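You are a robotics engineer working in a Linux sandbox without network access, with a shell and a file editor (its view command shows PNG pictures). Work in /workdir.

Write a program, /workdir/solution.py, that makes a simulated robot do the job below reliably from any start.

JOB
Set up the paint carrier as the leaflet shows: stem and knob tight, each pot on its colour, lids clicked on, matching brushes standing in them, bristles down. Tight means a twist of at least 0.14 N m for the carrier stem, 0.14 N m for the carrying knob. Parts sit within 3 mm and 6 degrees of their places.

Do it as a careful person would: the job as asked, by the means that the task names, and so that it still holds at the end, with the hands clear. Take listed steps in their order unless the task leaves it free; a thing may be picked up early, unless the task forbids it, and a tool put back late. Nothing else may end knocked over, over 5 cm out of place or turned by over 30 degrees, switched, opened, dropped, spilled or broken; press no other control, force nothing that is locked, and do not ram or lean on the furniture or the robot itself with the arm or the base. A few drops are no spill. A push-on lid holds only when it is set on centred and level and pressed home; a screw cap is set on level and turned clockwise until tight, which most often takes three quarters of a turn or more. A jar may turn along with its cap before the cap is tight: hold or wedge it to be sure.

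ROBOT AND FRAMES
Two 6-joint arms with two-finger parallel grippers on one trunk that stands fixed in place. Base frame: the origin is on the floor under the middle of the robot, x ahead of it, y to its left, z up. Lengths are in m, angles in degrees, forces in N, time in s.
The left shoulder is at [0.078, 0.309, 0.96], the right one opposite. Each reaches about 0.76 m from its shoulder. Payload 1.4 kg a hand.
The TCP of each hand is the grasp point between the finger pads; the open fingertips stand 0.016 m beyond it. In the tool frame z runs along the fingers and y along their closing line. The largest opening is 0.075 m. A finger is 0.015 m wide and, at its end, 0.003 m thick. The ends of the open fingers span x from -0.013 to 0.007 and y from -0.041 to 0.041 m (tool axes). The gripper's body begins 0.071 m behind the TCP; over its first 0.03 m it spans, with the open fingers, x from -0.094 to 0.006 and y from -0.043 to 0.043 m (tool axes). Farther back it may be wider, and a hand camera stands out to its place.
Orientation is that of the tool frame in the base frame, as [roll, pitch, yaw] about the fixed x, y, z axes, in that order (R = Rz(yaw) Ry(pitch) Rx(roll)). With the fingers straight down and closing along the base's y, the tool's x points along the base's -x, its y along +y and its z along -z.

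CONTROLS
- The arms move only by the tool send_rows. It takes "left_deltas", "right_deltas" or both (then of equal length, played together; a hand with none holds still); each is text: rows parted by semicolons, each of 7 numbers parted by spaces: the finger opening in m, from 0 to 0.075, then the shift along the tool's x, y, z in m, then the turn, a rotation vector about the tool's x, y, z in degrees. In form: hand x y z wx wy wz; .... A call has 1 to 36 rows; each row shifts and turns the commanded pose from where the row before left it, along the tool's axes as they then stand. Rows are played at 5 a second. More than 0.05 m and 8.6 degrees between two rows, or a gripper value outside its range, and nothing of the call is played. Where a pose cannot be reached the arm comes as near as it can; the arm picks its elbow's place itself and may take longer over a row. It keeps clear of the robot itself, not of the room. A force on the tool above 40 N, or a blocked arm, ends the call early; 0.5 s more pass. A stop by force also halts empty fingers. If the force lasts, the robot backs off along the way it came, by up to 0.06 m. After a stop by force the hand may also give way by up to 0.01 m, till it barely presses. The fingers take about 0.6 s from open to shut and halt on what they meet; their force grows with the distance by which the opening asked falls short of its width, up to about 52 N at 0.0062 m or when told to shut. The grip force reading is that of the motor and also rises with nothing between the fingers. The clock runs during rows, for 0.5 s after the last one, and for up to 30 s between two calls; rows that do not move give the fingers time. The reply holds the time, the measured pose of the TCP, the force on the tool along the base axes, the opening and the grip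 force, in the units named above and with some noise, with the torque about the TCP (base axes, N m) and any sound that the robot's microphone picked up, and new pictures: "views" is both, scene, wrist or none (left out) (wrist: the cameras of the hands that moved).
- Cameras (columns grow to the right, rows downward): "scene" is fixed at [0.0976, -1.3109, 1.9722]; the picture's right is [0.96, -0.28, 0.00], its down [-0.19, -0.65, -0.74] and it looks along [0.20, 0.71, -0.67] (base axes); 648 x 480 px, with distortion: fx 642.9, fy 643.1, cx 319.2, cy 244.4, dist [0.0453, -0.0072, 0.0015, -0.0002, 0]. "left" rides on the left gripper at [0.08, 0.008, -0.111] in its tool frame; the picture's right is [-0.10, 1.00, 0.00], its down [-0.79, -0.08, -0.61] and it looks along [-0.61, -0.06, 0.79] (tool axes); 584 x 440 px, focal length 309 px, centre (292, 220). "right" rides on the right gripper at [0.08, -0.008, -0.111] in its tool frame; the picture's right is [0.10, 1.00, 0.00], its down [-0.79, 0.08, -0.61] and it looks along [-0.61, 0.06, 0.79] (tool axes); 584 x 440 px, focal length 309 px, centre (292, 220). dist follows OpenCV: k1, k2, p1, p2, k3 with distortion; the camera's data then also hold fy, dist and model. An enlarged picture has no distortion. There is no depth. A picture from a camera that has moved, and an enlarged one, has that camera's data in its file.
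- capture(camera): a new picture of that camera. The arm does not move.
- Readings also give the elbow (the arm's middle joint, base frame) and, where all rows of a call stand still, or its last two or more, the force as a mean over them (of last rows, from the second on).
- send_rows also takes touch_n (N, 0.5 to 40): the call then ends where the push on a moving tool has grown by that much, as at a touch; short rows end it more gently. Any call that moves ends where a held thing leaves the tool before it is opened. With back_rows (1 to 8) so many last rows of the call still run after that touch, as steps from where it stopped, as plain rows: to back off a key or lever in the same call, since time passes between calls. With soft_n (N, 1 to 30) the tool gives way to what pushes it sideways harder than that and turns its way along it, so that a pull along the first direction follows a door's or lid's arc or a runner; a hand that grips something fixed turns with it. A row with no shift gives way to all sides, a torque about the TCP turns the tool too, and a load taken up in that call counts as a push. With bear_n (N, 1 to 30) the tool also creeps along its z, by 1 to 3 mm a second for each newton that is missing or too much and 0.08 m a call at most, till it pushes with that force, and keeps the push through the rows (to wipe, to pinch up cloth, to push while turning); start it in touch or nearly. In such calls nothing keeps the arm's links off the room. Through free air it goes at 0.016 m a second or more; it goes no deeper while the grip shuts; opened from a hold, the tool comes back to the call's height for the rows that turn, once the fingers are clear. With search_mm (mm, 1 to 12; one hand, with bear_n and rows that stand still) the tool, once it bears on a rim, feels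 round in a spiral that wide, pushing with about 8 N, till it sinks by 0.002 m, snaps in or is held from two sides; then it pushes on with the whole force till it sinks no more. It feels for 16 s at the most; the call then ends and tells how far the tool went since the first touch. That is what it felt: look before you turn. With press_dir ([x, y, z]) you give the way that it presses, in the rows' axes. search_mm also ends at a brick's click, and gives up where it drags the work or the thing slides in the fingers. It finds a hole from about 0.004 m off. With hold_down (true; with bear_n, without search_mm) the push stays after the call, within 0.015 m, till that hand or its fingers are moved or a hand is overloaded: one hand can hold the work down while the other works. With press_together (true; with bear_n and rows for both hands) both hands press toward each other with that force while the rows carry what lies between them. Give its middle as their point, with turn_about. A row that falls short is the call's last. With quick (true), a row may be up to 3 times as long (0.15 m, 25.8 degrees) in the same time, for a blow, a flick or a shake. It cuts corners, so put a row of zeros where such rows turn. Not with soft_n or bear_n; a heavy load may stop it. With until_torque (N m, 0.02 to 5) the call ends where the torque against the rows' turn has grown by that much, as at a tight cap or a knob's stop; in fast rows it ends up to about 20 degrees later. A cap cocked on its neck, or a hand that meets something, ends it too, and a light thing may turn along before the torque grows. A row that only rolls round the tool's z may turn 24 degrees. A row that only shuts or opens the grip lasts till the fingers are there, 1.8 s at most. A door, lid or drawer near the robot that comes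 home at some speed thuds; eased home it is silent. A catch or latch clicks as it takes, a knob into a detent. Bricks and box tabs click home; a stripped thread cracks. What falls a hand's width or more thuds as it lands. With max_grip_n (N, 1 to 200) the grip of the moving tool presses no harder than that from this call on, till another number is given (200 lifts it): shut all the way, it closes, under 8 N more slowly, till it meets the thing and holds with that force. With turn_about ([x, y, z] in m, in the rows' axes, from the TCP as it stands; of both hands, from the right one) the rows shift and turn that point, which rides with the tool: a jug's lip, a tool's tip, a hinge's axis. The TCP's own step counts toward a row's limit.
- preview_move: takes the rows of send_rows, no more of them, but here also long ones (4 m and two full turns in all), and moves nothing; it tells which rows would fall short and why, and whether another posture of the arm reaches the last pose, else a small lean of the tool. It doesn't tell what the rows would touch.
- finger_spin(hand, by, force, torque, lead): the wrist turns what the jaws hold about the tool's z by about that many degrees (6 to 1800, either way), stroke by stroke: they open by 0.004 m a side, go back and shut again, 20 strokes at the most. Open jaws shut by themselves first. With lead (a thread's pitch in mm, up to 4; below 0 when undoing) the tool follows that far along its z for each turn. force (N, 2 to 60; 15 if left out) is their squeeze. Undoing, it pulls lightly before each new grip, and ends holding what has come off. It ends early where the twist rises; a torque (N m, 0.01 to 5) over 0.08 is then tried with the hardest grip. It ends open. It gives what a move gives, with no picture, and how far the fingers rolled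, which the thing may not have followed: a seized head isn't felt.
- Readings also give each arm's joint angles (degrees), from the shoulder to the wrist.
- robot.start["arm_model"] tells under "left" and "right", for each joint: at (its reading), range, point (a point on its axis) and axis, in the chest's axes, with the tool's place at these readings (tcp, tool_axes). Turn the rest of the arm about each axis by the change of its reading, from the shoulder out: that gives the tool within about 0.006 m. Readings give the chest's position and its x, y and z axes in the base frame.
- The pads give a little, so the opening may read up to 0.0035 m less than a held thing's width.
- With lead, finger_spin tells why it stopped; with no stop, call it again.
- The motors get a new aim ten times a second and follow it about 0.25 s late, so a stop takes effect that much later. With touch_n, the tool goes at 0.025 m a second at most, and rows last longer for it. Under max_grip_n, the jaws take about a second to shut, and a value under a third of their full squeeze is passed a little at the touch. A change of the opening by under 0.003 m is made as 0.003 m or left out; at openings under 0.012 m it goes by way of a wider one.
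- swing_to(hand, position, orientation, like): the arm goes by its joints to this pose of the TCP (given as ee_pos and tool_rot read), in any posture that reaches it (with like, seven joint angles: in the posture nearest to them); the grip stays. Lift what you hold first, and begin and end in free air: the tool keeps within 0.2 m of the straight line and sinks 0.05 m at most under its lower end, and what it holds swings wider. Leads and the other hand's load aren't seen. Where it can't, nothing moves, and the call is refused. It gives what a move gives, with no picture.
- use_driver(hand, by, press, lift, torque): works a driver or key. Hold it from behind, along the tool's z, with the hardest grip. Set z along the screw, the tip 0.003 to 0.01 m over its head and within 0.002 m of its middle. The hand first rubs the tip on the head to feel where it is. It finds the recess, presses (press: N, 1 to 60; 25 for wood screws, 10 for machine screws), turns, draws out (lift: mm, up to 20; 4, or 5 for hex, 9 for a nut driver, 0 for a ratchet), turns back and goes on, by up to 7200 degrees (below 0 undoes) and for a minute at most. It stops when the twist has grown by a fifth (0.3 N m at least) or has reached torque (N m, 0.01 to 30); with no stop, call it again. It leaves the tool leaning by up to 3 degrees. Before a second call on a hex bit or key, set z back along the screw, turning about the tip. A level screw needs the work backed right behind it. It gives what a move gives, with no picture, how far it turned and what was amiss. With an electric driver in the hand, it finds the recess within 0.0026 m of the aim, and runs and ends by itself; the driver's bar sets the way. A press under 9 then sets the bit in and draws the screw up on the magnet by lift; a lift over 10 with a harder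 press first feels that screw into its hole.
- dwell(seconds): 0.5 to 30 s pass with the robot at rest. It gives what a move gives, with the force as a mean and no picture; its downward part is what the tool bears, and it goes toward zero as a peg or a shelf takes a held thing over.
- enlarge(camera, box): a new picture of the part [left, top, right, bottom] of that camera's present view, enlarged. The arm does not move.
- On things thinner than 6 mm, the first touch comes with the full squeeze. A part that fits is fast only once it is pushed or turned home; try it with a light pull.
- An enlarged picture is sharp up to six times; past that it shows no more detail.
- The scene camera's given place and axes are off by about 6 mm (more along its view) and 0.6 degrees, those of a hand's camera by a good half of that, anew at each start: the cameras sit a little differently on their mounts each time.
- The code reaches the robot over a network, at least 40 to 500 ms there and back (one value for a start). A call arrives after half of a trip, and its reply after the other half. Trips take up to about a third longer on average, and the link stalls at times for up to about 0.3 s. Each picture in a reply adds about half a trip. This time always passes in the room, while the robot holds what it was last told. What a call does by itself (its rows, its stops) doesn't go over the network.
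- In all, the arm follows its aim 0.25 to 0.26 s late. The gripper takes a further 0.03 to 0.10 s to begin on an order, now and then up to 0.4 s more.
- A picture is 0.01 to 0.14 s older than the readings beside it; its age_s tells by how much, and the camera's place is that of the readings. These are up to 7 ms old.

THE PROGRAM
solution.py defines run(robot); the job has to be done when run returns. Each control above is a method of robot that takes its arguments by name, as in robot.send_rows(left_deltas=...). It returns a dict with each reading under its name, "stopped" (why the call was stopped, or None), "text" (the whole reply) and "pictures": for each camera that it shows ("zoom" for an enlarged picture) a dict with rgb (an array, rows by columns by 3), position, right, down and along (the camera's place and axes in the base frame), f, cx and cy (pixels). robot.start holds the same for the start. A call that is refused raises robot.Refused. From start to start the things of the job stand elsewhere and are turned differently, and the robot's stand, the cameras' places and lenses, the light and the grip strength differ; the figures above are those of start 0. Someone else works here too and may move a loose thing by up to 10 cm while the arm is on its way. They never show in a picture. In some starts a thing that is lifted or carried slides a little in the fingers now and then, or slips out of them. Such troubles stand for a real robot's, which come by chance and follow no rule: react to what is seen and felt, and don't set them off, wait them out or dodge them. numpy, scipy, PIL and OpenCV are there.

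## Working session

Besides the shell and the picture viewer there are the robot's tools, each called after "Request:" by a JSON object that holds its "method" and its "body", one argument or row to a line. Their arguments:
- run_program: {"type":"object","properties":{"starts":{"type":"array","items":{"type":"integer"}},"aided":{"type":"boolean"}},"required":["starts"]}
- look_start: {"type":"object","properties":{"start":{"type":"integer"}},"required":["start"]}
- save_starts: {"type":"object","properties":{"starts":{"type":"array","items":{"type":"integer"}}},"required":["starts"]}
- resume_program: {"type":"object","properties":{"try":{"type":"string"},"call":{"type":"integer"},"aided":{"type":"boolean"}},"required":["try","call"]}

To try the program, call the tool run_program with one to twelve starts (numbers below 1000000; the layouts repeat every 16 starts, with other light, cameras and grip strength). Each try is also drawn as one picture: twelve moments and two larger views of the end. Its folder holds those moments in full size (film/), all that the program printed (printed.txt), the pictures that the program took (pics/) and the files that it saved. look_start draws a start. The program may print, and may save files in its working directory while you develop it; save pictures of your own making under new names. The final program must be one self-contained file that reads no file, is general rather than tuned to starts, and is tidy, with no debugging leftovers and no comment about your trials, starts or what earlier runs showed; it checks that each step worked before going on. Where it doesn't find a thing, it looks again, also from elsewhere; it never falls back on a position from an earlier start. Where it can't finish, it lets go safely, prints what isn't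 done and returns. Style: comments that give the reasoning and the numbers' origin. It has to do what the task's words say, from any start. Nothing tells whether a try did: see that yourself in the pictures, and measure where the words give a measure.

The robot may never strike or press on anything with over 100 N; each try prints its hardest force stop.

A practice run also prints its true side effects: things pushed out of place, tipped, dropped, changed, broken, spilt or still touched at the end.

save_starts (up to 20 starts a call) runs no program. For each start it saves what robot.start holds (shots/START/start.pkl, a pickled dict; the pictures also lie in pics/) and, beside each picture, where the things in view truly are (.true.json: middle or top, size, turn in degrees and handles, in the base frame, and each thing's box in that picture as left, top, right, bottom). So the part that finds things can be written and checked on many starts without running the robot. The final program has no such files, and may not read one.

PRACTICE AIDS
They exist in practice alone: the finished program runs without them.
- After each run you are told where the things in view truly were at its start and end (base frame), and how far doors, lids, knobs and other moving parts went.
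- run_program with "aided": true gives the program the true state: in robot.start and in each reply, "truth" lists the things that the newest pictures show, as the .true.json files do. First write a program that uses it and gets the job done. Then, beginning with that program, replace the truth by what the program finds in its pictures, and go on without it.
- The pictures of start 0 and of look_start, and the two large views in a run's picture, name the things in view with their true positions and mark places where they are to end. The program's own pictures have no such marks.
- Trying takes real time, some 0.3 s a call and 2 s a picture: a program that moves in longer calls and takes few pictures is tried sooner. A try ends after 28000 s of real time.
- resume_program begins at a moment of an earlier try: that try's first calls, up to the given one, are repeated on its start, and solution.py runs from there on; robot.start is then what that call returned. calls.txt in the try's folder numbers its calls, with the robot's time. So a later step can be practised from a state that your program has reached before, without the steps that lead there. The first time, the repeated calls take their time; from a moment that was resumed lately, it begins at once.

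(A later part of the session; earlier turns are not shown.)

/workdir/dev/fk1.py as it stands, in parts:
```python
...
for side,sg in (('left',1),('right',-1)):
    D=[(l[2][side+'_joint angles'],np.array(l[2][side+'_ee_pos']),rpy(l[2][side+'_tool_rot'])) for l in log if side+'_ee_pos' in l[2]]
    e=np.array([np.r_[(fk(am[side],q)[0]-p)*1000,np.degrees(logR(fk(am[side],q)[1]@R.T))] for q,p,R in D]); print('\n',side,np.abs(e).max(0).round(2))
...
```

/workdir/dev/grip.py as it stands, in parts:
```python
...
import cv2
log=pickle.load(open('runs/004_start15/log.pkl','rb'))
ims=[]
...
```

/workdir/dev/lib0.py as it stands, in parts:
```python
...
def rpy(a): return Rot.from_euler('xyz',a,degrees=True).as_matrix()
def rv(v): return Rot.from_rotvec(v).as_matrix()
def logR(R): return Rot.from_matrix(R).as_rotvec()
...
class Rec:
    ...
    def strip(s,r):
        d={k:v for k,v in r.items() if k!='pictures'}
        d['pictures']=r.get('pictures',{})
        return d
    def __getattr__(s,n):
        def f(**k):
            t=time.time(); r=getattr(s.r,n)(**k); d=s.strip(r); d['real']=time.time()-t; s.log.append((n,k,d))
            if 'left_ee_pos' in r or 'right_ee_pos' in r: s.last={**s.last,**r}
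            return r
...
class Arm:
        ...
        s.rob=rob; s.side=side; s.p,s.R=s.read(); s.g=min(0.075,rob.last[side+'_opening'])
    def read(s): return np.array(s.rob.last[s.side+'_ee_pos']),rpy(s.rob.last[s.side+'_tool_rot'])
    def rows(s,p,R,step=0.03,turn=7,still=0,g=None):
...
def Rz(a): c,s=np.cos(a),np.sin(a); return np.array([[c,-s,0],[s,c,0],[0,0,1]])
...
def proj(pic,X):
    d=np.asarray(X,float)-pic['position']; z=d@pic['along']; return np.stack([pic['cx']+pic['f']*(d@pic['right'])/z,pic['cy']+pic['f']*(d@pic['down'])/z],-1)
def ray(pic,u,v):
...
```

View /workdir/dev/m.png

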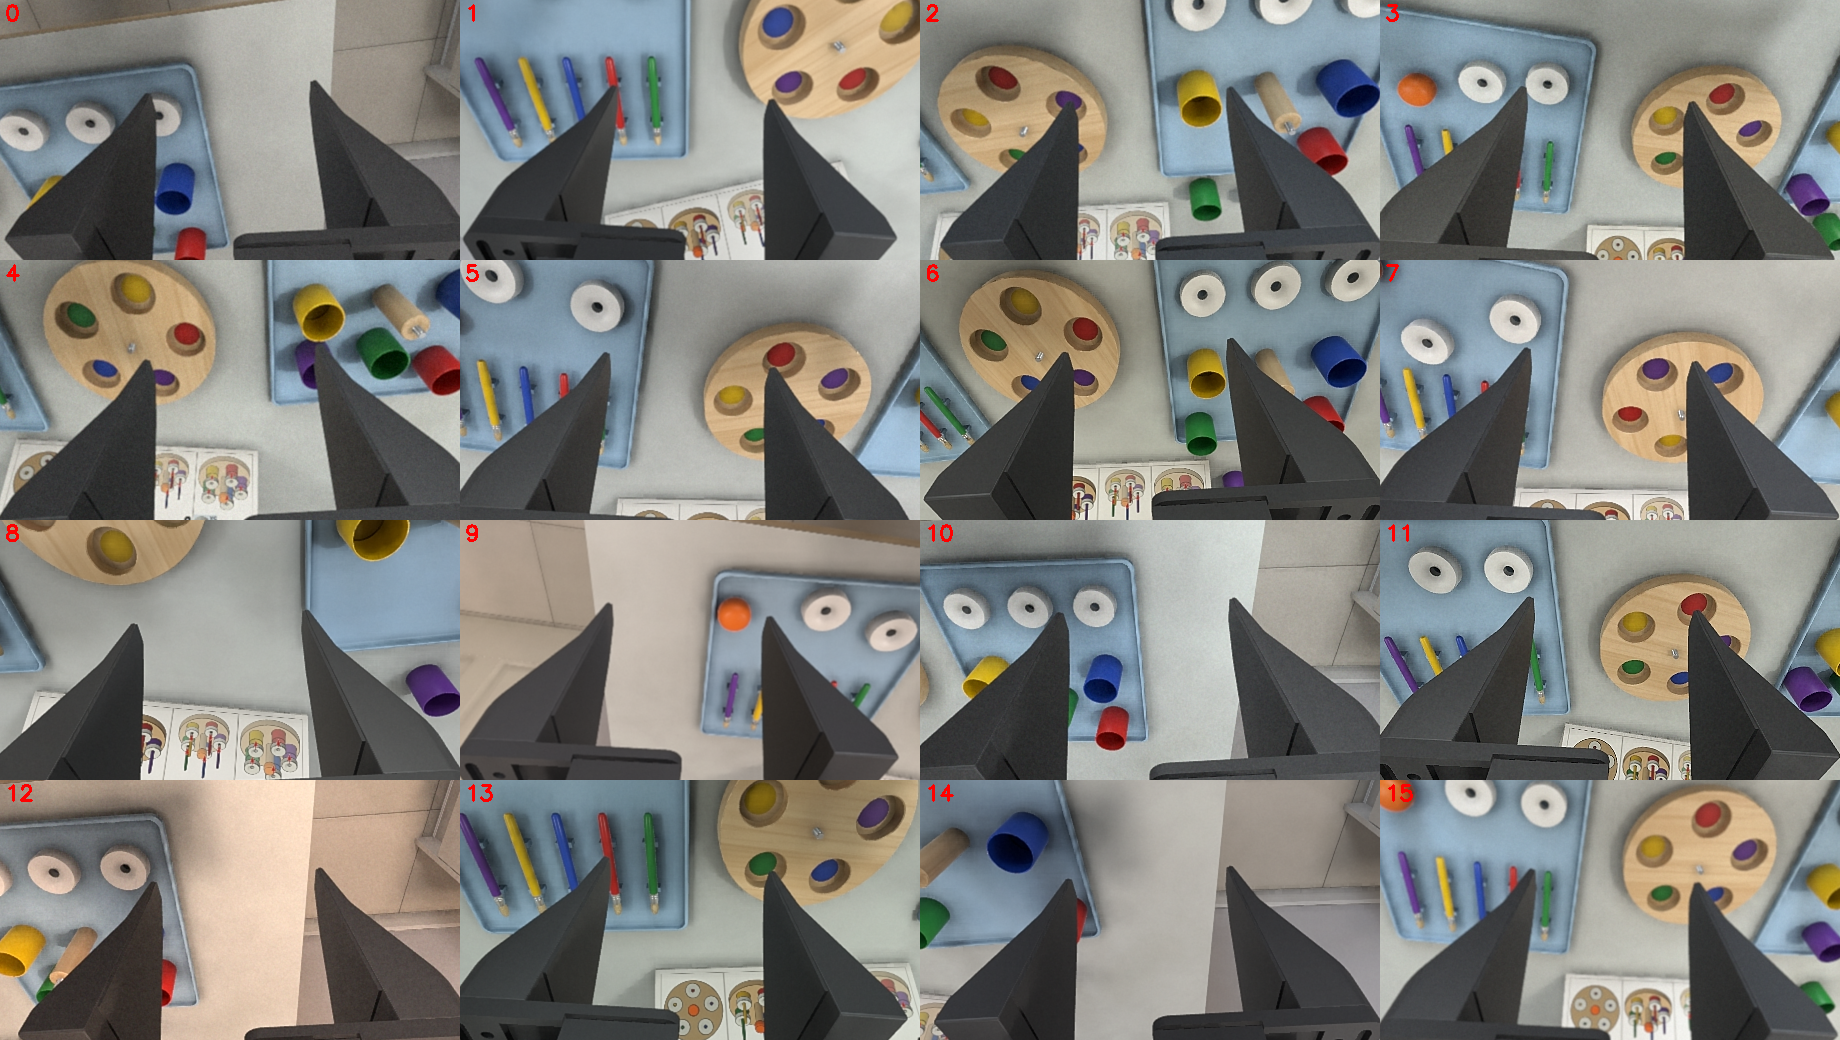

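```bash
cd /workdir; cat > dev/basefit.py <<'EOF'
import sys; sys.path.insert(0,'/workdir/dev')
from lib0 import *
import cv2
from scipy.optimize import least_squares
COL=['red','yellow','green','blue','purple']
def classes(rgb):
    im=cv2.GaussianBlur(rgb,(0,0),1).astype(np.float32)
    mx=im.max(2);mn=im.min(2); g=(mx>110)&(mx-mn<0.25*mx)&(im[...,0]>im[...,2]*0.9)
    w=np.median(im[g],0); im=im/w*0.7
    h,s,v=cv2.split(cv2.cvtColor(im,cv2.COLOR_RGB2HSV))
    return {'red':((h>345)|(h<10))&(s>.5),'yellow':(h>40)&(h<62)&(s>.55),'green':(h>100)&(h<160)&(s>.35),'blue':(h>212)&(h<242)&(s>.45),'purple':(h>255)&(h<300)&(s>.35),'wood':(h>20)&(h<42)&(s>.22)&(s<.6)}
# dims: ring radius, dot r, floor z, well r at top, top z, outer r
D0=np.array([0.068,0.018,0.010,0.027,0.030,0.104])
def model(D,N=40):
    a=np.arange(N)/N*2*np.pi; c=np.c_[np.cos(a),np.sin(a),0*a]; t=np.c_[-np.sin(a),np.cos(a),0*a]
    X=[];T=[];K=[]
    for k in range(5):
        w=D[0]*np.array([np.cos(k*2*np.pi/5),np.sin(k*2*np.pi/5),0])
        X+=[w+c*D[1]+[0,0,D[2]],w+c*D[3]+[0,0,D[4]]];T+=[t,t];K+=[k]*N+[5]*N
    a=np.arange(4*N)/N/2*np.pi; c=np.c_[np.cos(a),np.sin(a),0*a]; t=np.c_[-np.sin(a),np.cos(a),0*a]
    X+=[c*D[5]+[0,0,D[4]]];T+=[t];K+=[6]*4*N
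    return np.vstack(X),np.vstack(T),np.array(K)
def pr(pic,x,X):
    Y=X@rv(x[:3]).T+x[3:6]; return np.c_[pic['cx']-.5+pic['f']*Y[:,0]/Y[:,2],pic['cy']-.5+pic['f']*Y[:,1]/Y[:,2]]
def measure(pic,x,D,w):
    X,T,K=model(D); u=pr(pic,x,X); t=pr(pic,x,X+1e-4*T)-u; n=np.c_[t[:,1],-t[:,0]]; n/=np.linalg.norm(n,axis=1)[:,None]
    C=-rv(x[:3]).T@x[3:6]; ok=np.ones(len(X),bool)
    for k in range(5):
        m=K==k; s=(D[4]-D[2])/(C[2]-D[2]); Y=X[m]+(C-X[m])*s; ok[m]=np.linalg.norm(Y[:,:2]-X[m].mean(0)[:2],axis=1)<D[3]-0.004
    out=np.c_[T[:,1],-T[:,0],0*T[:,0]]; face=((C-X)*out).sum(1)/np.linalg.norm(C-X,axis=1)
    ok&=~((K==6)&(face>-0.05))
    im=cv2.GaussianBlur(pic['rgb'].astype(np.float32),(0,0),0.8)
    s=np.arange(-w-1,w+1.01,0.5); G=(u[:,None]+n[:,None]*s[None,:,None]).astype(np.float32)
    P=cv2.remap(im,G[...,0],G[...,1],cv2.INTER_CUBIC)
    ok&=(P.max(2).min(1)>60)|((P.max(2)-P.min(2)).min(1)>20)
    ok&=~((P.max(2)<95)&(P.max(2)-P.min(2)<15)).any(1)
    g=np.linalg.norm(P[:,2:]-P[:,:-2],axis=2); i=g[:,1:-1].argmax(1)+1; r=np.arange(len(i))
    a,b,c=g[r,i-1],g[r,i],g[r,i+1]; ok&=(b>6)&(b>=a)&(b>=c); d=s[i+1]+0.25*(a-c)/np.minimum(a-2*b+c,-1e-6)
    return ok,(u+n*d[:,None])[ok],n[ok]
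def fit(pic,x,D):
    z=pic['f']/309
    for w in (6,4,2.5,2):
        ok,m,n=measure(pic,x,D,round(w*z**.5*2)/2); X=model(D)[0][ok]
        s=least_squares(lambda x:((pr(pic,x,X)-m)*n).sum(1),x,loss='cauchy',f_scale=w/6,x_scale=[1,1,1,.1,.1,.1]); x=s.x
    return x,(ok,m,n),s
def camR(pic): return Rot.from_matrix(np.c_[pic['right'],pic['down'],pic['along']]).as_matrix()
def init(pic,B,yaw,D):
    Rc=camR(pic); x=np.r_[logR(Rc.T@Rz(yaw)),Rc.T@(B-pic['position'])]
    W=np.array([[D[0]*np.cos(k*2*np.pi/5),D[0]*np.sin(k*2*np.pi/5),D[2]] for k in range(5)]); u=pr(pic,x,W)
    cl=classes(pic['rgb']); I=[];U=[]
    for k,c in enumerate(COL):
        n,lab,st,ce=cv2.connectedComponentsWithStats(cl[c].astype(np.uint8))
        c=[(np.linalg.norm(ce[j]-u[k]),j) for j in range(1,n) if st[j,4]>50]
        if c and min(c)[0]<35*pic['f']/309: I.append(k);U.append(ce[min(c)[1]])
    if len(I)<3: return None
    x0=x
    return least_squares(lambda x:np.r_[(pr(pic,x,W[I])-U).ravel()/3,logR(rv(x[:3])@rv(x0[:3]).T)/0.04,(x-x0)[3:]/0.01],x,loss='soft_l1').x
def load(run):
    log=pickle.load(open(run+'/log.pkl','rb')); out=[]
    for n,k,r in log[1:]:
        if 'right_ee_pos' in r: last=r
        for t in r.get('truth',[]):
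            if 'base' in t['name']: B=np.r_[t['centre'][:2],.74];yaw=np.radians(t['yaw'])
        for c,pic in r['pictures'].items():
            side=c if c!='zoom' else k['camera']
            if side!='scene': out.append(dict(side=side,pic=pic,B=B,yaw=yaw,q=np.radians(np.delete(last[side+'_joint angles'],2)),p=np.array(last[side+'_ee_pos']),R=rpy(last[side+'_tool_rot']),zoom=c=='zoom'))
    return out
if __name__=='__main__':
    V=load('runs/004_start15')
    v=[v for v in V if v['zoom']]
    ims=[]
    for a in v[:6]:
        im=a['pic']['rgb'][...,::-1].copy()
        for k in range(5):
            u=proj(a['pic'],a['B']+Rz(a['yaw']+k*2*np.pi/5)@[.068,0,.01]); cv2.putText(im,str(k),(int(u[0]),int(u[1])),0,.8,(0,0,0),2)
        ims.append(cv2.resize(im,None,fx=.6,fy=.6))
    cv2.imwrite('dev/m.png',np.hstack(ims[:4]))
EOF
python3 dev/basefit.py
```

```text
(no output)
```

View /workdir/dev/m.png

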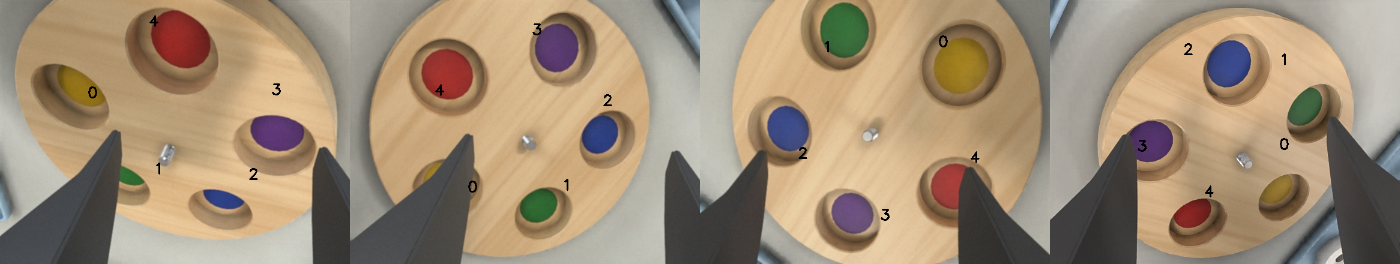

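```bash
cd /workdir; cat > dev/basefit2.py <<'EOF'
from basefit import *
from scipy.sparse import lil_matrix
D=D0.copy()
runs=['runs/004_start15','runs/004_start6','']
V=load(runs[0])
Z=[v for v in V if v['zoom']]+[v for v in load(runs[1]) if v['zoom']]
for v in Z: v['x']=init(v['pic'],v['B'],v['yaw']-np.pi/2,D)
Z=[v for v in Z if v['x'] is not None]
for it in range(5):
    for v in Z: v['x'],v['m'],s=fit(v['pic'],v['x'],D)
    def f(y):
        d=D.copy();d[:4]=y[:4];X=model(d)[0]
        return np.concatenate([((pr(v['pic'],y[4+6*i:10+6*i],X[v['m'][0]])-v['m'][1])*v['m'][2]).sum(1) for i,v in enumerate(Z)])
    s=least_squares(f,np.concatenate([D[:4]]+[v['x'] for v in Z]),loss='cauchy',f_scale=.5,x_scale='jac'); D[:4]=s.x[:4]
    for i,v in enumerate(Z): v['x']=s.x[4+6*i:10+6*i]
    print(len(Z),(D*1000).round(2),np.median(abs(s.fun)))
out={}
for run in runs[:2]:
    V=load(run); G=[]
    for v in V:
        x=init(v['pic'],v['B'],v['yaw']-np.pi/2,D)
        if x is None: continue
        x,m,s=fit(v['pic'],x,D); v['x']=x; v['n']=(abs(s.fun)<.6).sum(); v['frac']=(abs(s.fun)<.6).mean()
        v['pic']={k:a for k,a in v['pic'].items() if k!='rgb'}; G.append(v)
    print(run,len(V),len(G),np.percentile([v['frac'] for v in G],[5,25,50]),np.percentile([v['n'] for v in G],[5,25,50]))
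    out[run]=G
pickle.dump(out,open('dev/poses.pkl','wb'))
ims=[]
for v in Z[:3]:
    im=v['pic']['rgb'][...,::-1].copy()
    for u in pr(v['pic'],v['x'],model(D)[0][v['m'][0]]): cv2.circle(im,(int(u[0]*16),int(u[1]*16)),12,(0,0,0),-1,cv2.LINE_AA,4)
    ims.append(im[:430])
cv2.imwrite('dev/m.png',np.hstack(ims))
EOF
PYTHONPATH=dev python3 dev/basefit2.py
```

```text
Traceback (most recent call last):
  File "/workdir/dev/basefit2.py", line 1, in <module>
    from basefit import *
  File "/workdir/dev/basefit.py", line 3, in <module>
    import cv2
ModuleNotFoundError: No module named 'cv2'
```

View /workdir/dev/m.png

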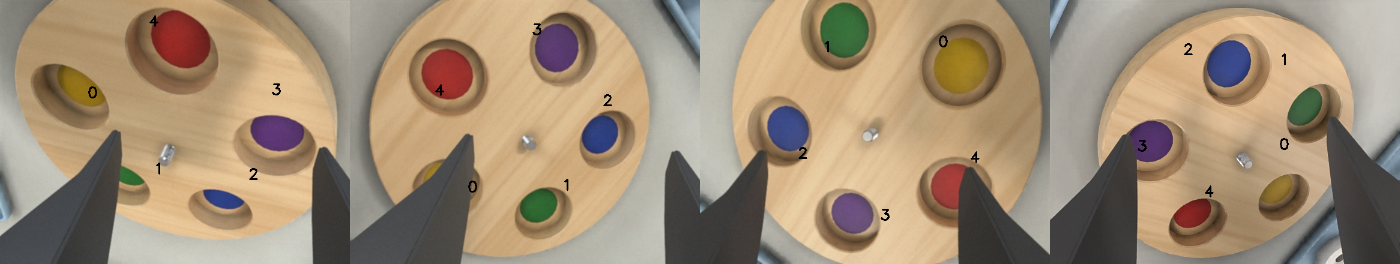

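```bash
cd /workdir; time python3 dev/basefit2.py
```

```text
12 [ 68.44  16.98  13.57  25.6   30.   104.  ] 0.2871356621133296
12 [ 68.03  16.82  14.99  24.65  30.   104.  ] 0.1791479122159295
12 [ 68.02  16.81  15.05  24.63  30.   104.  ] 0.16547662717385445
12 [ 68.02  16.81  15.05  24.63  30.   104.  ] 0.16038317861825457
12 [ 68.02  16.81  15.05  24.63  30.   104.  ] 0.16151161668885866
runs/004_start15 132 130 [0.8532029  0.8871707  0.91874167] [304.35 325.25 350.  ]
runs/004_start6 132 132 [0.86687861 0.92002384 0.94917776] [267.55 302.75 323.  ]
real	0m26.435s
user	0m29.186s
sys	0m0.582s
```

```bash
cd /workdir; cat > dev/errfit.py <<'EOF'
from basefit import *
np.set_printoptions(linewidth=200,suppress=True,precision=2)
out=pickle.load(open('dev/poses.pkl','rb'))
def grav(sg,q):
    p,R,P,A=fk(sg,q,True)
    C=[((P[1]+P[2])/2,1.47,2),((P[2]+P[3])/2,0.98,3),(P[4],0.47,4),(P[4]+R[:,2]*.02,0.4,5),(P[4]+R[:,2]*.08,0.7,6)]
    t=np.zeros(6)
    for c,m,n in C:
        for j in range(n): t[j]+=A[j]@np.cross(c-P[j],[0,0,-9.81*m])
    return t
for run,G in out.items():
  for side,sg in (('right',-1),('left',1)):
    V=[v for v in G if v['side']==side and v['frac']>.8 and not v['zoom']]
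    for v in V:
        Rb=Rz(v['yaw']-np.pi/2); Rc=Rb@rv(v['x'][:3]).T; v['Rc']=Rc; v['pc']=v['B']-Rc@v['x'][3:]
        v['R0']=camR(v['pic']); v['p0']=np.array(v['pic']['position']); _,_,v['P'],v['A']=fk(sg,v['q'],True); v['g']=grav(sg,v['q'])
    # error twist at the base centre
    E=[];J=[]
    for v in V:
        w=logR(v['Rc']@v['R0'].T); ref=v['B']; dR=v['Rc']@v['R0'].T
        e=np.r_[np.degrees(w),1000*(v['pc']+dR@(ref-v['p0'])-ref)];E.append(e)
    E=np.array(E); print(run,side,len(V),'raw mean',E.mean(0),'sd',E.std(0))
    def f(y,use):
        y=y*use;o=[]
        for v in V:
            p,R=fk(sg,v['q']); p2,R2=fk(sg,v['q']+np.radians(y[:6]+y[6:12]*v['g']+y[24:30]*np.tanh(v['g']/0.1)+y[30:36]*v['q']))
            Rm=R.T@v['R0']; pm=R.T@(v['p0']-p)
            Rw=rv(np.radians(y[18:21])); S=v['P'][0]
            Rc=Rw@R2@rv(np.radians(y[12:15]))@Rm; pc=Rw@(p2+R2@(pm+y[15:18]/1000)-S)+S+y[21:24]/1000
            dR=v['Rc']@Rc.T; ref=v['B']
            o.append(np.r_[np.degrees(logR(dR))*2,1000*(v['pc']+dR@(ref-pc)-ref)])
        return np.array(o)
    for name,idx in (('off+mount',[*range(6),*range(12,18)]),('+sag',range(18)),('+stand',range(24)),('+play',range(30)),('+gain',range(36))):
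        use=np.zeros(36);use[list(idx)]=1
        s=least_squares(lambda y:np.r_[f(y,use).ravel(),y*0.1],np.zeros(36),loss='soft_l1'); r=f(s.x,use)
        print('  %-10s'%name,r.std(0)/[2,2,2,1,1,1],' | '.join(str(s.x[i:i+6]) for i in range(0,36,6) if use[i]))
EOF
python3 dev/errfit.py
```

```text
runs/004_start15 right 63 raw mean [ 1.35  0.51 -0.26 -1.99  3.21  0.76] sd [0.25 0.51 0.34 2.08 1.65 2.8 ]
  off+mount  [0.18 0.17 0.13 0.69 0.76 0.63] [-0.79  0.    0.17 -0.31 -1.74  0.72] | [-0.08 -0.08 -1.13  1.22 -4.11 -2.02]
  +sag       [0.15 0.13 0.12 0.58 0.72 0.53] [-0.79 -0.81  0.38  0.17 -1.74  0.38] | [ 0.    0.06 -0.1   0.69  0.62 -0.  ] | [-0.06 -0.02 -0.8   0.97 -3.26  0.89]
  +stand     [0.12 0.12 0.13 0.54 0.69 0.34] [-0.32 -0.63  0.08  0.23 -1.99 -0.31] | [ 0.    0.07 -0.04  0.74  1.09  0.  ] | [-0.2   0.02  0.08  0.95 -2.02  0.84] | [-0.34 -0.61 -0.32  0.26 -0.12 -0.61]
  +play      [0.11 0.1  0.13 0.4  0.68 0.33] [-0.34 -0.12 -0.    0.35 -1.97 -0.32] | [-0.    0.06 -0.07  0.4   0.51 -0.  ] | [-0.19  0.02  0.05  0.91 -2.    1.17] | [-0.26 -0.71 -0.34 -0.43 -0.25 -0.67] | [ 0.   -0.12 -0.    0.15  0.13  0.  ]
  +gain      [0.11 0.1  0.13 0.4  0.67 0.32] [-0.36 -0.34  0.45 -0.29 -1.51 -0.3 ] | [ 0.    0.15 -0.23  0.76  0.11  0.  ] | [-0.19  0.03  0.04  0.88 -2.04  1.62] | [-0.24 -0.78 -0.36 -0.28 -0.14  0.7 ] | [-0.   -0.34  0.45  0.15  0.14  0.  ] | [ 0.09 -0.74  0.06  0.38 -0.29 -0.02]
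runs/004_start15 left 61 raw mean [ 2.78 -0.22  1.94  3.44 12.53 -5.5 ] sd [0.54 0.64 0.32 3.1  3.36 3.32]
  off+mount  [0.17 0.16 0.13 1.13 0.93 0.66] [ 0.36  0.68 -1.1   1.69  2.74  0.35] | [ 0.24  0.45 -1.44  0.71 -4.49 -0.15]
  +sag       [0.2  0.11 0.13 1.   0.91 0.58] [ 0.37  1.42 -1.47  1.93  2.74  0.4 ] | [ 0.   -0.03 -0.06  0.53 -0.14 -0.  ] | [ 0.22  0.36 -1.4   1.29 -4.36  0.06]
  +stand     [0.09 0.07 0.12 0.93 0.8  0.49] [ 0.42 -0.83  0.47  1.32  2.53  1.5 ] | [ 0.    0.03 -0.05  0.24  0.35 -0.  ] | [ 0.3   0.28 -0.8   1.73 -2.69  1.25] | [ 0.6  -0.03 -0.42  6.38 -0.79  1.74]
  +play      [0.1  0.08 0.12 0.92 0.79 0.49] [ 0.4  -0.4   0.21  1.23  2.54  1.55] | [-0.    0.03 -0.04  0.22  0.83 -0.  ] | [ 0.29  0.28 -0.7   1.74 -2.46  1.17] | [ 0.59 -0.01 -0.4   6.05 -1.05  1.67] | [ 0.   -0.4   0.21  0.12 -0.1   0.  ]
  +gain      [0.1  0.08 0.12 0.92 0.8  0.48] [ 0.41 -0.36  0.01  1.1   3.89  1.55] | [ 0.    0.02 -0.02  0.24 -0.61  0.  ] | [ 0.29  0.28 -0.71  1.7  -2.51  1.32] | [ 0.6  -0.   -0.41  5.85 -0.65  2.17] | [-0.   -0.36  0.01  0.14 -0.11  0.  ] | [-0.01  0.09  0.12  0.11 -0.86 -0.  ]
runs/004_start6 right 63 raw mean [-2.12  1.5   2.04 -1.69 -5.97 -3.19] sd [0.56 0.29 0.21 3.27 3.59 3.52]
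  off+mount  [0.1  0.23 0.13 2.19 2.31 2.15] [-0.19  1.51 -2.6   3.33  0.89 -1.54] | [ 0.19 -0.27 -0.79 -1.72 -0.05  2.82]
  +sag       [0.32 0.27 0.14 1.01 1.56 0.8 ] [-0.39  3.06 -3.55  3.47  0.74 -0.99] | [-0.   -0.15  0.1   0.56 -1.78  0.  ] | [ 0.34 -0.34 -1.54 -1.47 -1.59  2.8 ]
  +stand     [0.09 0.13 0.14 0.59 0.84 0.35] [ 0.11 -0.68  0.66  2.76  0.4  -1.2 ] | [ 0.    0.07 -0.05  0.87  1.11 -0.  ] | [ 0.17 -0.21 -0.72 -1.72 -0.11  2.51] | [-0.11 -0.85  0.11 13.55  3.16 -0.75]
  +play      [0.08 0.1  0.14 0.43 0.75 0.3 ] [ 0.17 -0.09  0.33  2.72  0.41 -0.87] | [ 0.    0.04 -0.08  0.33  0.08 -0.  ] | [ 0.15 -0.22 -0.93 -1.8  -0.52  2.47] | [-0.1  -0.87  0.17 13.17  2.14 -0.23] | [-0.   -0.09  0.33  0.19  0.17  0.  ]
  +gain      [0.07 0.1  0.13 0.42 0.75 0.3 ] [ 0.22 -0.03  0.3   2.38 -2.13 -0.87] | [-0.    0.02 -0.11  0.41  2.64  0.  ] | [ 0.15 -0.22 -0.93 -1.77 -0.53  1.98] | [-0.17 -0.72  0.22 12.65  1.97 -0.01] | [-0.   -0.03  0.3   0.19  0.17  0.  ] | [-0.2   0.05  0.08  0.25  1.62 -0.02]
runs/004_start6 left 63 raw mean [-0.83 -1.07 -1.24  1.05 -8.65  6.43] sd [0.21 0.56 0.14 3.1  3.02 2.71]
  off+mount  [0.15 0.24 0.12 0.84 0.93 1.07] [ 0.19 -0.28  0.77 -1.45 -0.46 -1.03] | [-0.2  -0.19  0.14 -2.56  0.61 -4.81]
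  +sag       [0.18 0.17 0.12 0.84 0.85 0.64] [ 0.19 -2.09  1.75 -1.62 -0.46 -1.68] | [-0.    0.09 -0.05  0.19  1.06  0.  ] | [-0.14 -0.08 -0.51 -3.12 -0.39 -1.5 ]
  +stand     [0.09 0.06 0.11 0.81 0.78 0.46] [-0.13  0.27  0.59 -1.79 -0.7  -2.27] | [ 0.    0.04  0.04  0.25  1.63 -0.  ] | [ 0.02 -0.09 -0.81 -2.87  0.2  -0.64] | [-0.41 -1.04  0.12 -5.74 -1.23  3.35]
  +play      [0.08 0.06 0.11 0.81 0.77 0.46] [-0.13  0.21  0.28 -1.81 -0.7  -2.3 ] | [0.   0.04 0.04 0.23 1.24 0.  ] | [ 0.02 -0.09 -0.83 -2.87  0.17 -0.54] | [-0.45 -1.07  0.13 -5.93 -1.14  3.57] | [0.   0.21 0.28 0.04 0.09 0.  ]
  +gain      [0.08 0.07 0.11 0.81 0.76 0.44] [-0.08  0.08  0.02 -1.61 -3.14 -2.29] | [-0.    0.07  0.03  0.17  3.78 -0.  ] | [ 0.01 -0.09 -0.81 -2.85  0.2  -1.31] | [-0.36 -0.99  0.07 -6.26 -0.92  2.49] | [ 0.    0.08  0.02  0.04  0.08 -0.  ] | [-0.14 -0.15  0.14  0.04  1.55 -0.01]
```

```bash
cd /workdir; cat > dev/stiff.py <<'EOF'
from basefit import *
np.set_printoptions(linewidth=200,suppress=True,precision=2)
exec(open('dev/errfit.py').read().split('for run,G')[0].split("'rb'))\n")[1])
for run in ('runs/004_start15','runs/004_start6'):
  log=pickle.load(open(run+'/log.pkl','rb'))
  for side,sg in (('right',-1),('left',1)):
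    seq=[];pr_=np.zeros(3);Rr=np.eye(3)
    for n,k,r in log[1:]:
        if n=='send_rows' and side+'_deltas' in k:
            for row in k[side+'_deltas'].split(';'):
                v=np.array(row.split(),float); pr_=pr_+Rr@v[1:4]; Rr=Rr@rv(np.radians(v[4:]))
            q=ik(sg,np.array(r[side+'_ee_pos']),rpy(r[side+'_tool_rot'])); p,R,P,A=fk(sg,q,True)
            tau=np.cross(A,p-P)@r[side+'_contact_force']+A@r[side+'_torque']
            seq.append((pr_,Rr,q,tau,grav(sg,q)))
    r=log[0][2]; p0=np.array(r[side+'_ee_pos']);R0=rpy(r[side+'_tool_rot'])
    tau=np.array([s[3] for s in seq]); g=np.array([s[4] for s in seq]); Q=np.array([s[2] for s in seq])
    def E(y):
        Rs=rv(np.radians(y[3:6]))@R0
        return np.degrees([s[2]-ik(sg,p0+y[:3]/1000+Rs@s[0],Rs@s[1]) for s in seq])
    s=least_squares(lambda y:np.r_[(E(y)-tau*y[6:12]-g*y[12:18]).ravel(),y*1e-3],np.zeros(18),loss='soft_l1',f_scale=.2)
    print(run,side,'C0',s.x[:6],p0+s.x[:3]/1000,'\n  deg/Nm',s.x[6:12],'K',57.3/s.x[6:12],'grav',s.x[12:],'\n  err mean',E(s.x).mean(0),'sd',E(s.x).std(0),'res',s.fun[:-18].reshape(-1,6).std(0),'tau sd',tau.std(0))
EOF
python3 dev/stiff.py
python3 - <<'EOF'
s=open('/workdir/dev/errfit.py').read()
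s=s.replace("    V=[v for v in G if v['side']==side and v['frac']>.8 and not v['zoom']]","""    V=[v for v in G if v['side']==side and not v['zoom']]
    h=np.zeros(6);ql=V[0]['q']
    for v in V:
        v['q']=ik(sg,v['p'],v['R']); h=np.clip(h+np.degrees(v['q']-ql)/0.12,-1,1); ql=v['q']; v['h']=h
    V=[v for v in V if v['frac']>.8]""").replace("y[30:36]*v['q']","y[30:36]*v['h']").replace("(('off+mount',[*range(6),*range(12,18)]),('+sag',range(18)),('+stand',range(24)),('+play',range(30)),('+gain',range(36)))","(('hyst',range(36)),('nostandrot',[*range(18),*range(21,36)]))")
open('/workdir/dev/errfit2.py','w').write(s)
EOF
python3 dev/errfit2.py | grep -v raw
```

```text
runs/004_start15 right C0 [-0.16 -0.19 -0.76 -0.14  0.12 -0.07] [ 0.3  -0.29  1.02] 
  deg/Nm [ 0.1  -0.1   0.08 -0.19 -0.17  1.41] K [ 567.15 -553.44  698.18 -294.27 -335.48   40.77] grav [ 0.    0.01 -0.03  0.14  1.23  0.  ] 
  err mean [ 0.01  0.06 -0.18  0.07 -0.05 -0.02] sd [0.18 0.22 0.28 0.34 0.3  0.4 ] res [0.18 0.22 0.28 0.32 0.25 0.39] tau sd [0.25 0.29 0.65 0.45 0.11 0.08]
runs/004_start15 left C0 [ 0.48  0.06 -0.86 -0.09 -0.07 -0.05] [0.3  0.38 0.96] 
  deg/Nm [-0.02 -0.17  0.13 -0.18  0.32  0.84] K [-2865.62  -344.18   448.08  -316.53   178.45    68.13] grav [ 0.    0.   -0.01  0.29  1.28  0.  ] 
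  err mean [-0.    0.03 -0.03  0.15  0.11  0.05] sd [0.13 0.3  0.51 0.37 0.27 0.29] res [0.13 0.3  0.52 0.36 0.22 0.28] tau sd [0.33 0.45 0.83 0.7  0.11 0.09]
runs/004_start6 right C0 [-1.37 -0.99 -0.4  -0.13  0.02 -0.01] [ 0.33 -0.27  0.97] 
  deg/Nm [ 0.07 -0.03  0.01 -0.21 -0.17  1.54] K [  769.52 -1956.11  6340.34  -268.77  -340.06    37.19] grav [-0.    0.01 -0.04  0.18  0.94  0.  ] 
  err mean [ 0.04  0.12 -0.23  0.1   0.11  0.07] sd [0.27 0.22 0.3  0.37 0.27 0.31] res [0.27 0.23 0.3  0.34 0.25 0.3 ] tau sd [0.22 0.3  0.62 0.4  0.1  0.06]
runs/004_start6 left C0 [-0.04 -1.12  0.39 -0.23  0.1   0.04] [0.27 0.06 1.01] 
  deg/Nm [ 0.03 -0.35  0.17 -0.34  0.91  1.26] K [1947.98 -162.75  342.69 -168.12   63.05   45.44] grav [-0.   -0.01  0.05  0.05  1.11  0.  ] 
  err mean [-0.   -0.15  0.29 -0.04  0.09 -0.09] sd [0.14 0.36 0.6  0.45 0.29 0.31] res [0.14 0.32 0.57 0.39 0.24 0.29] tau sd [0.37 0.41 0.83 0.7  0.1  0.1 ]
  hyst       [0.11 0.1  0.08 0.29 0.46 0.3 ] [-0.35 -0.16 -0.09  0.38 -2.   -0.79] | [ 0.    0.06 -0.06  0.33  0.08  0.  ] | [-0.19  0.    0.51  1.02 -1.05  0.31] | [-0.37 -0.53 -0.35 -0.79 -0.34 -1.29] | [ 0.   -0.16 -0.09  0.14  0.13 -0.  ] | [-0.11 -0.03 -0.   -0.01 -0.04 -0.05]
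  nostandrot [0.14 0.11 0.09 0.35 0.52 0.52] [-1.02 -0.12  0.01  0.37 -1.75 -0.49] | [ 0.    0.03 -0.13  0.23 -0.29  0.  ] | [-0.06 -0.05 -0.13  1.11 -1.81  0.45] | [ 0.   -0.12  0.01  0.17  0.11  0.  ] | [-0.11 -0.03 -0.01 -0.01 -0.04 -0.02]
  hyst       [0.09 0.07 0.09 0.55 0.55 0.39] [ 0.51 -0.16 -0.13  1.23  2.54  2.18] | [-0.    0.02 -0.02  0.21 -0.68  0.  ] | [ 0.28  0.26 -0.28  1.65 -1.76 -0.06] | [ 0.73  0.06 -0.51  6.42  1.09  1.95] | [-0.   -0.16 -0.13  0.19  0.17  0.  ] | [-0.12 -0.04  0.   -0.01 -0.05 -0.03]
  nostandrot [0.09 0.07 0.1  0.63 0.55 0.49] [ 0.76  0.21 -0.29  1.01  2.75  1.96] | [0.   0.01 0.   0.19 0.15 0.  ] | [ 0.19  0.27 -0.16  1.61 -1.84 -0.19] | [ 0.    0.21 -0.29  0.51  0.07 -0.  ] | [-0.12 -0.04 -0.   -0.01 -0.05 -0.03]
  hyst       [0.07 0.09 0.09 0.3  0.49 0.25] [ 0.16 -0.03  0.18  2.8   0.43 -0.98] | [ 0.    0.04 -0.06  0.33  0.17  0.  ] | [ 0.15 -0.23 -0.83 -1.77 -0.35  1.45] | [-0.06 -0.86  0.15 12.61  2.02 -1.37] | [-0.   -0.03  0.18  0.16  0.12 -0.  ] | [-0.13 -0.04 -0.01 -0.01 -0.06 -0.03]
  nostandrot [0.11 0.1  0.09 0.38 0.58 0.37] [ 0.09 -0.44  0.15  2.65  0.7  -0.56] | [-0.    0.05  0.01  0.22 -0.48 -0.  ] | [ 0.22 -0.25 -1.48 -1.83 -1.4   1.52] | [ 0.   -0.44  0.15  0.15  0.15  0.  ] | [-0.14 -0.05 -0.01 -0.02 -0.08 -0.01]
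  hyst       [0.06 0.06 0.08 0.45 0.45 0.26] [-0.12 -0.    0.05 -1.75 -0.72 -1.88] | [ 0.    0.03  0.05  0.08  0.22 -0.  ] | [ 0.02 -0.14 -0.44 -2.75  1.04 -2.02] | [ 0.23 -0.56  0.12 -6.46 -0.64  3.28] | [ 0.   -0.    0.05  0.09  0.09  0.  ] | [-0.11 -0.04  0.01 -0.01 -0.07 -0.05]
  nostandrot [0.08 0.12 0.09 0.56 0.5  0.4 ] [-0.52 -0.07 -0.07 -1.8  -0.49 -2.13] | [0.   0.03 0.09 0.29 0.25 0.  ] | [-0.12 -0.1  -0.33 -3.03  0.81  0.2 ] | [-0.   -0.07 -0.07  0.04  0.12 -0.  ] | [-0.11 -0.03  0.02  0.01 -0.06 -0.04]
```

```bash
cd /workdir; cat > dev/col.py <<'EOF'
import cv2,numpy as np,pickle
np.set_printoptions(linewidth=200,suppress=True,precision=2)
H=np.zeros((100,360))
rows=[]
for s in range(16):
    d=pickle.load(open(f'shots/{s}/start.pkl','rb'))['pictures']
    for c in ('left','right'):
        im=cv2.GaussianBlur(d[c]['rgb'].astype(np.float32),(0,0),0.8)
        body=np.median(im[385:430,150:400].reshape(-1,3),0); a=im/body*body.mean()
        mx=a.max(2);mn=a.min(2); g=(mx>1.8*body.mean())&(mx-mn<0.14*mx); w=np.median(im[g],0)
        rows.append(np.r_[s,body[1],body[[0,2]]/body[1],w[1],w[[0,2]]/w[1],g.mean()])
        h,sa,v=cv2.split(cv2.cvtColor((im/w*.7).astype(np.float32),cv2.COLOR_RGB2HSV))
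        gr=np.hypot(cv2.Sobel(sa,-1,1,0),cv2.Sobel(sa,-1,0,1)); m=(v>.15)&(gr<.25)
        H+=np.histogram2d(sa[m],h[m],[100,360],[[0,1],[0,360]])[0]
rows=np.array(rows); print(rows.min(0),rows.max(0)); r=rows[:,5:7]/rows[:,2:4]; print(r.mean(0),r.std(0),r.min(0),r.max(0),(rows[:,4]/rows[:,1]).min(),(rows[:,4]/rows[:,1]).max())
im=cv2.applyColorMap(np.clip(np.log1p(H)*30,0,255).astype(np.uint8),cv2.COLORMAP_JET); im=cv2.resize(im,None,fx=4,fy=4,interpolation=0)
for h in range(0,360,20): cv2.line(im,(h*4,0),(h*4,400),(255,255,255),1); cv2.putText(im,str(h),(h*4+2,395),0,.4,(255,255,255))
for s in range(0,100,20): cv2.line(im,(0,s*4),(1440,s*4),(255,255,255),1)
cv2.imwrite('dev/m.png',im)
EOF
python3 dev/col.py
```

```text
[  0.    47.19   0.95   0.92 138.66   0.97   0.87   0.27] [ 15.    76.76   1.13   1.05 193.37   1.17   1.01   0.55]
[1.02 0.95] [0.01 0.02] [0.99 0.92] [1.04 1.  ] 2.2878956343418984 3.51511817993362
```

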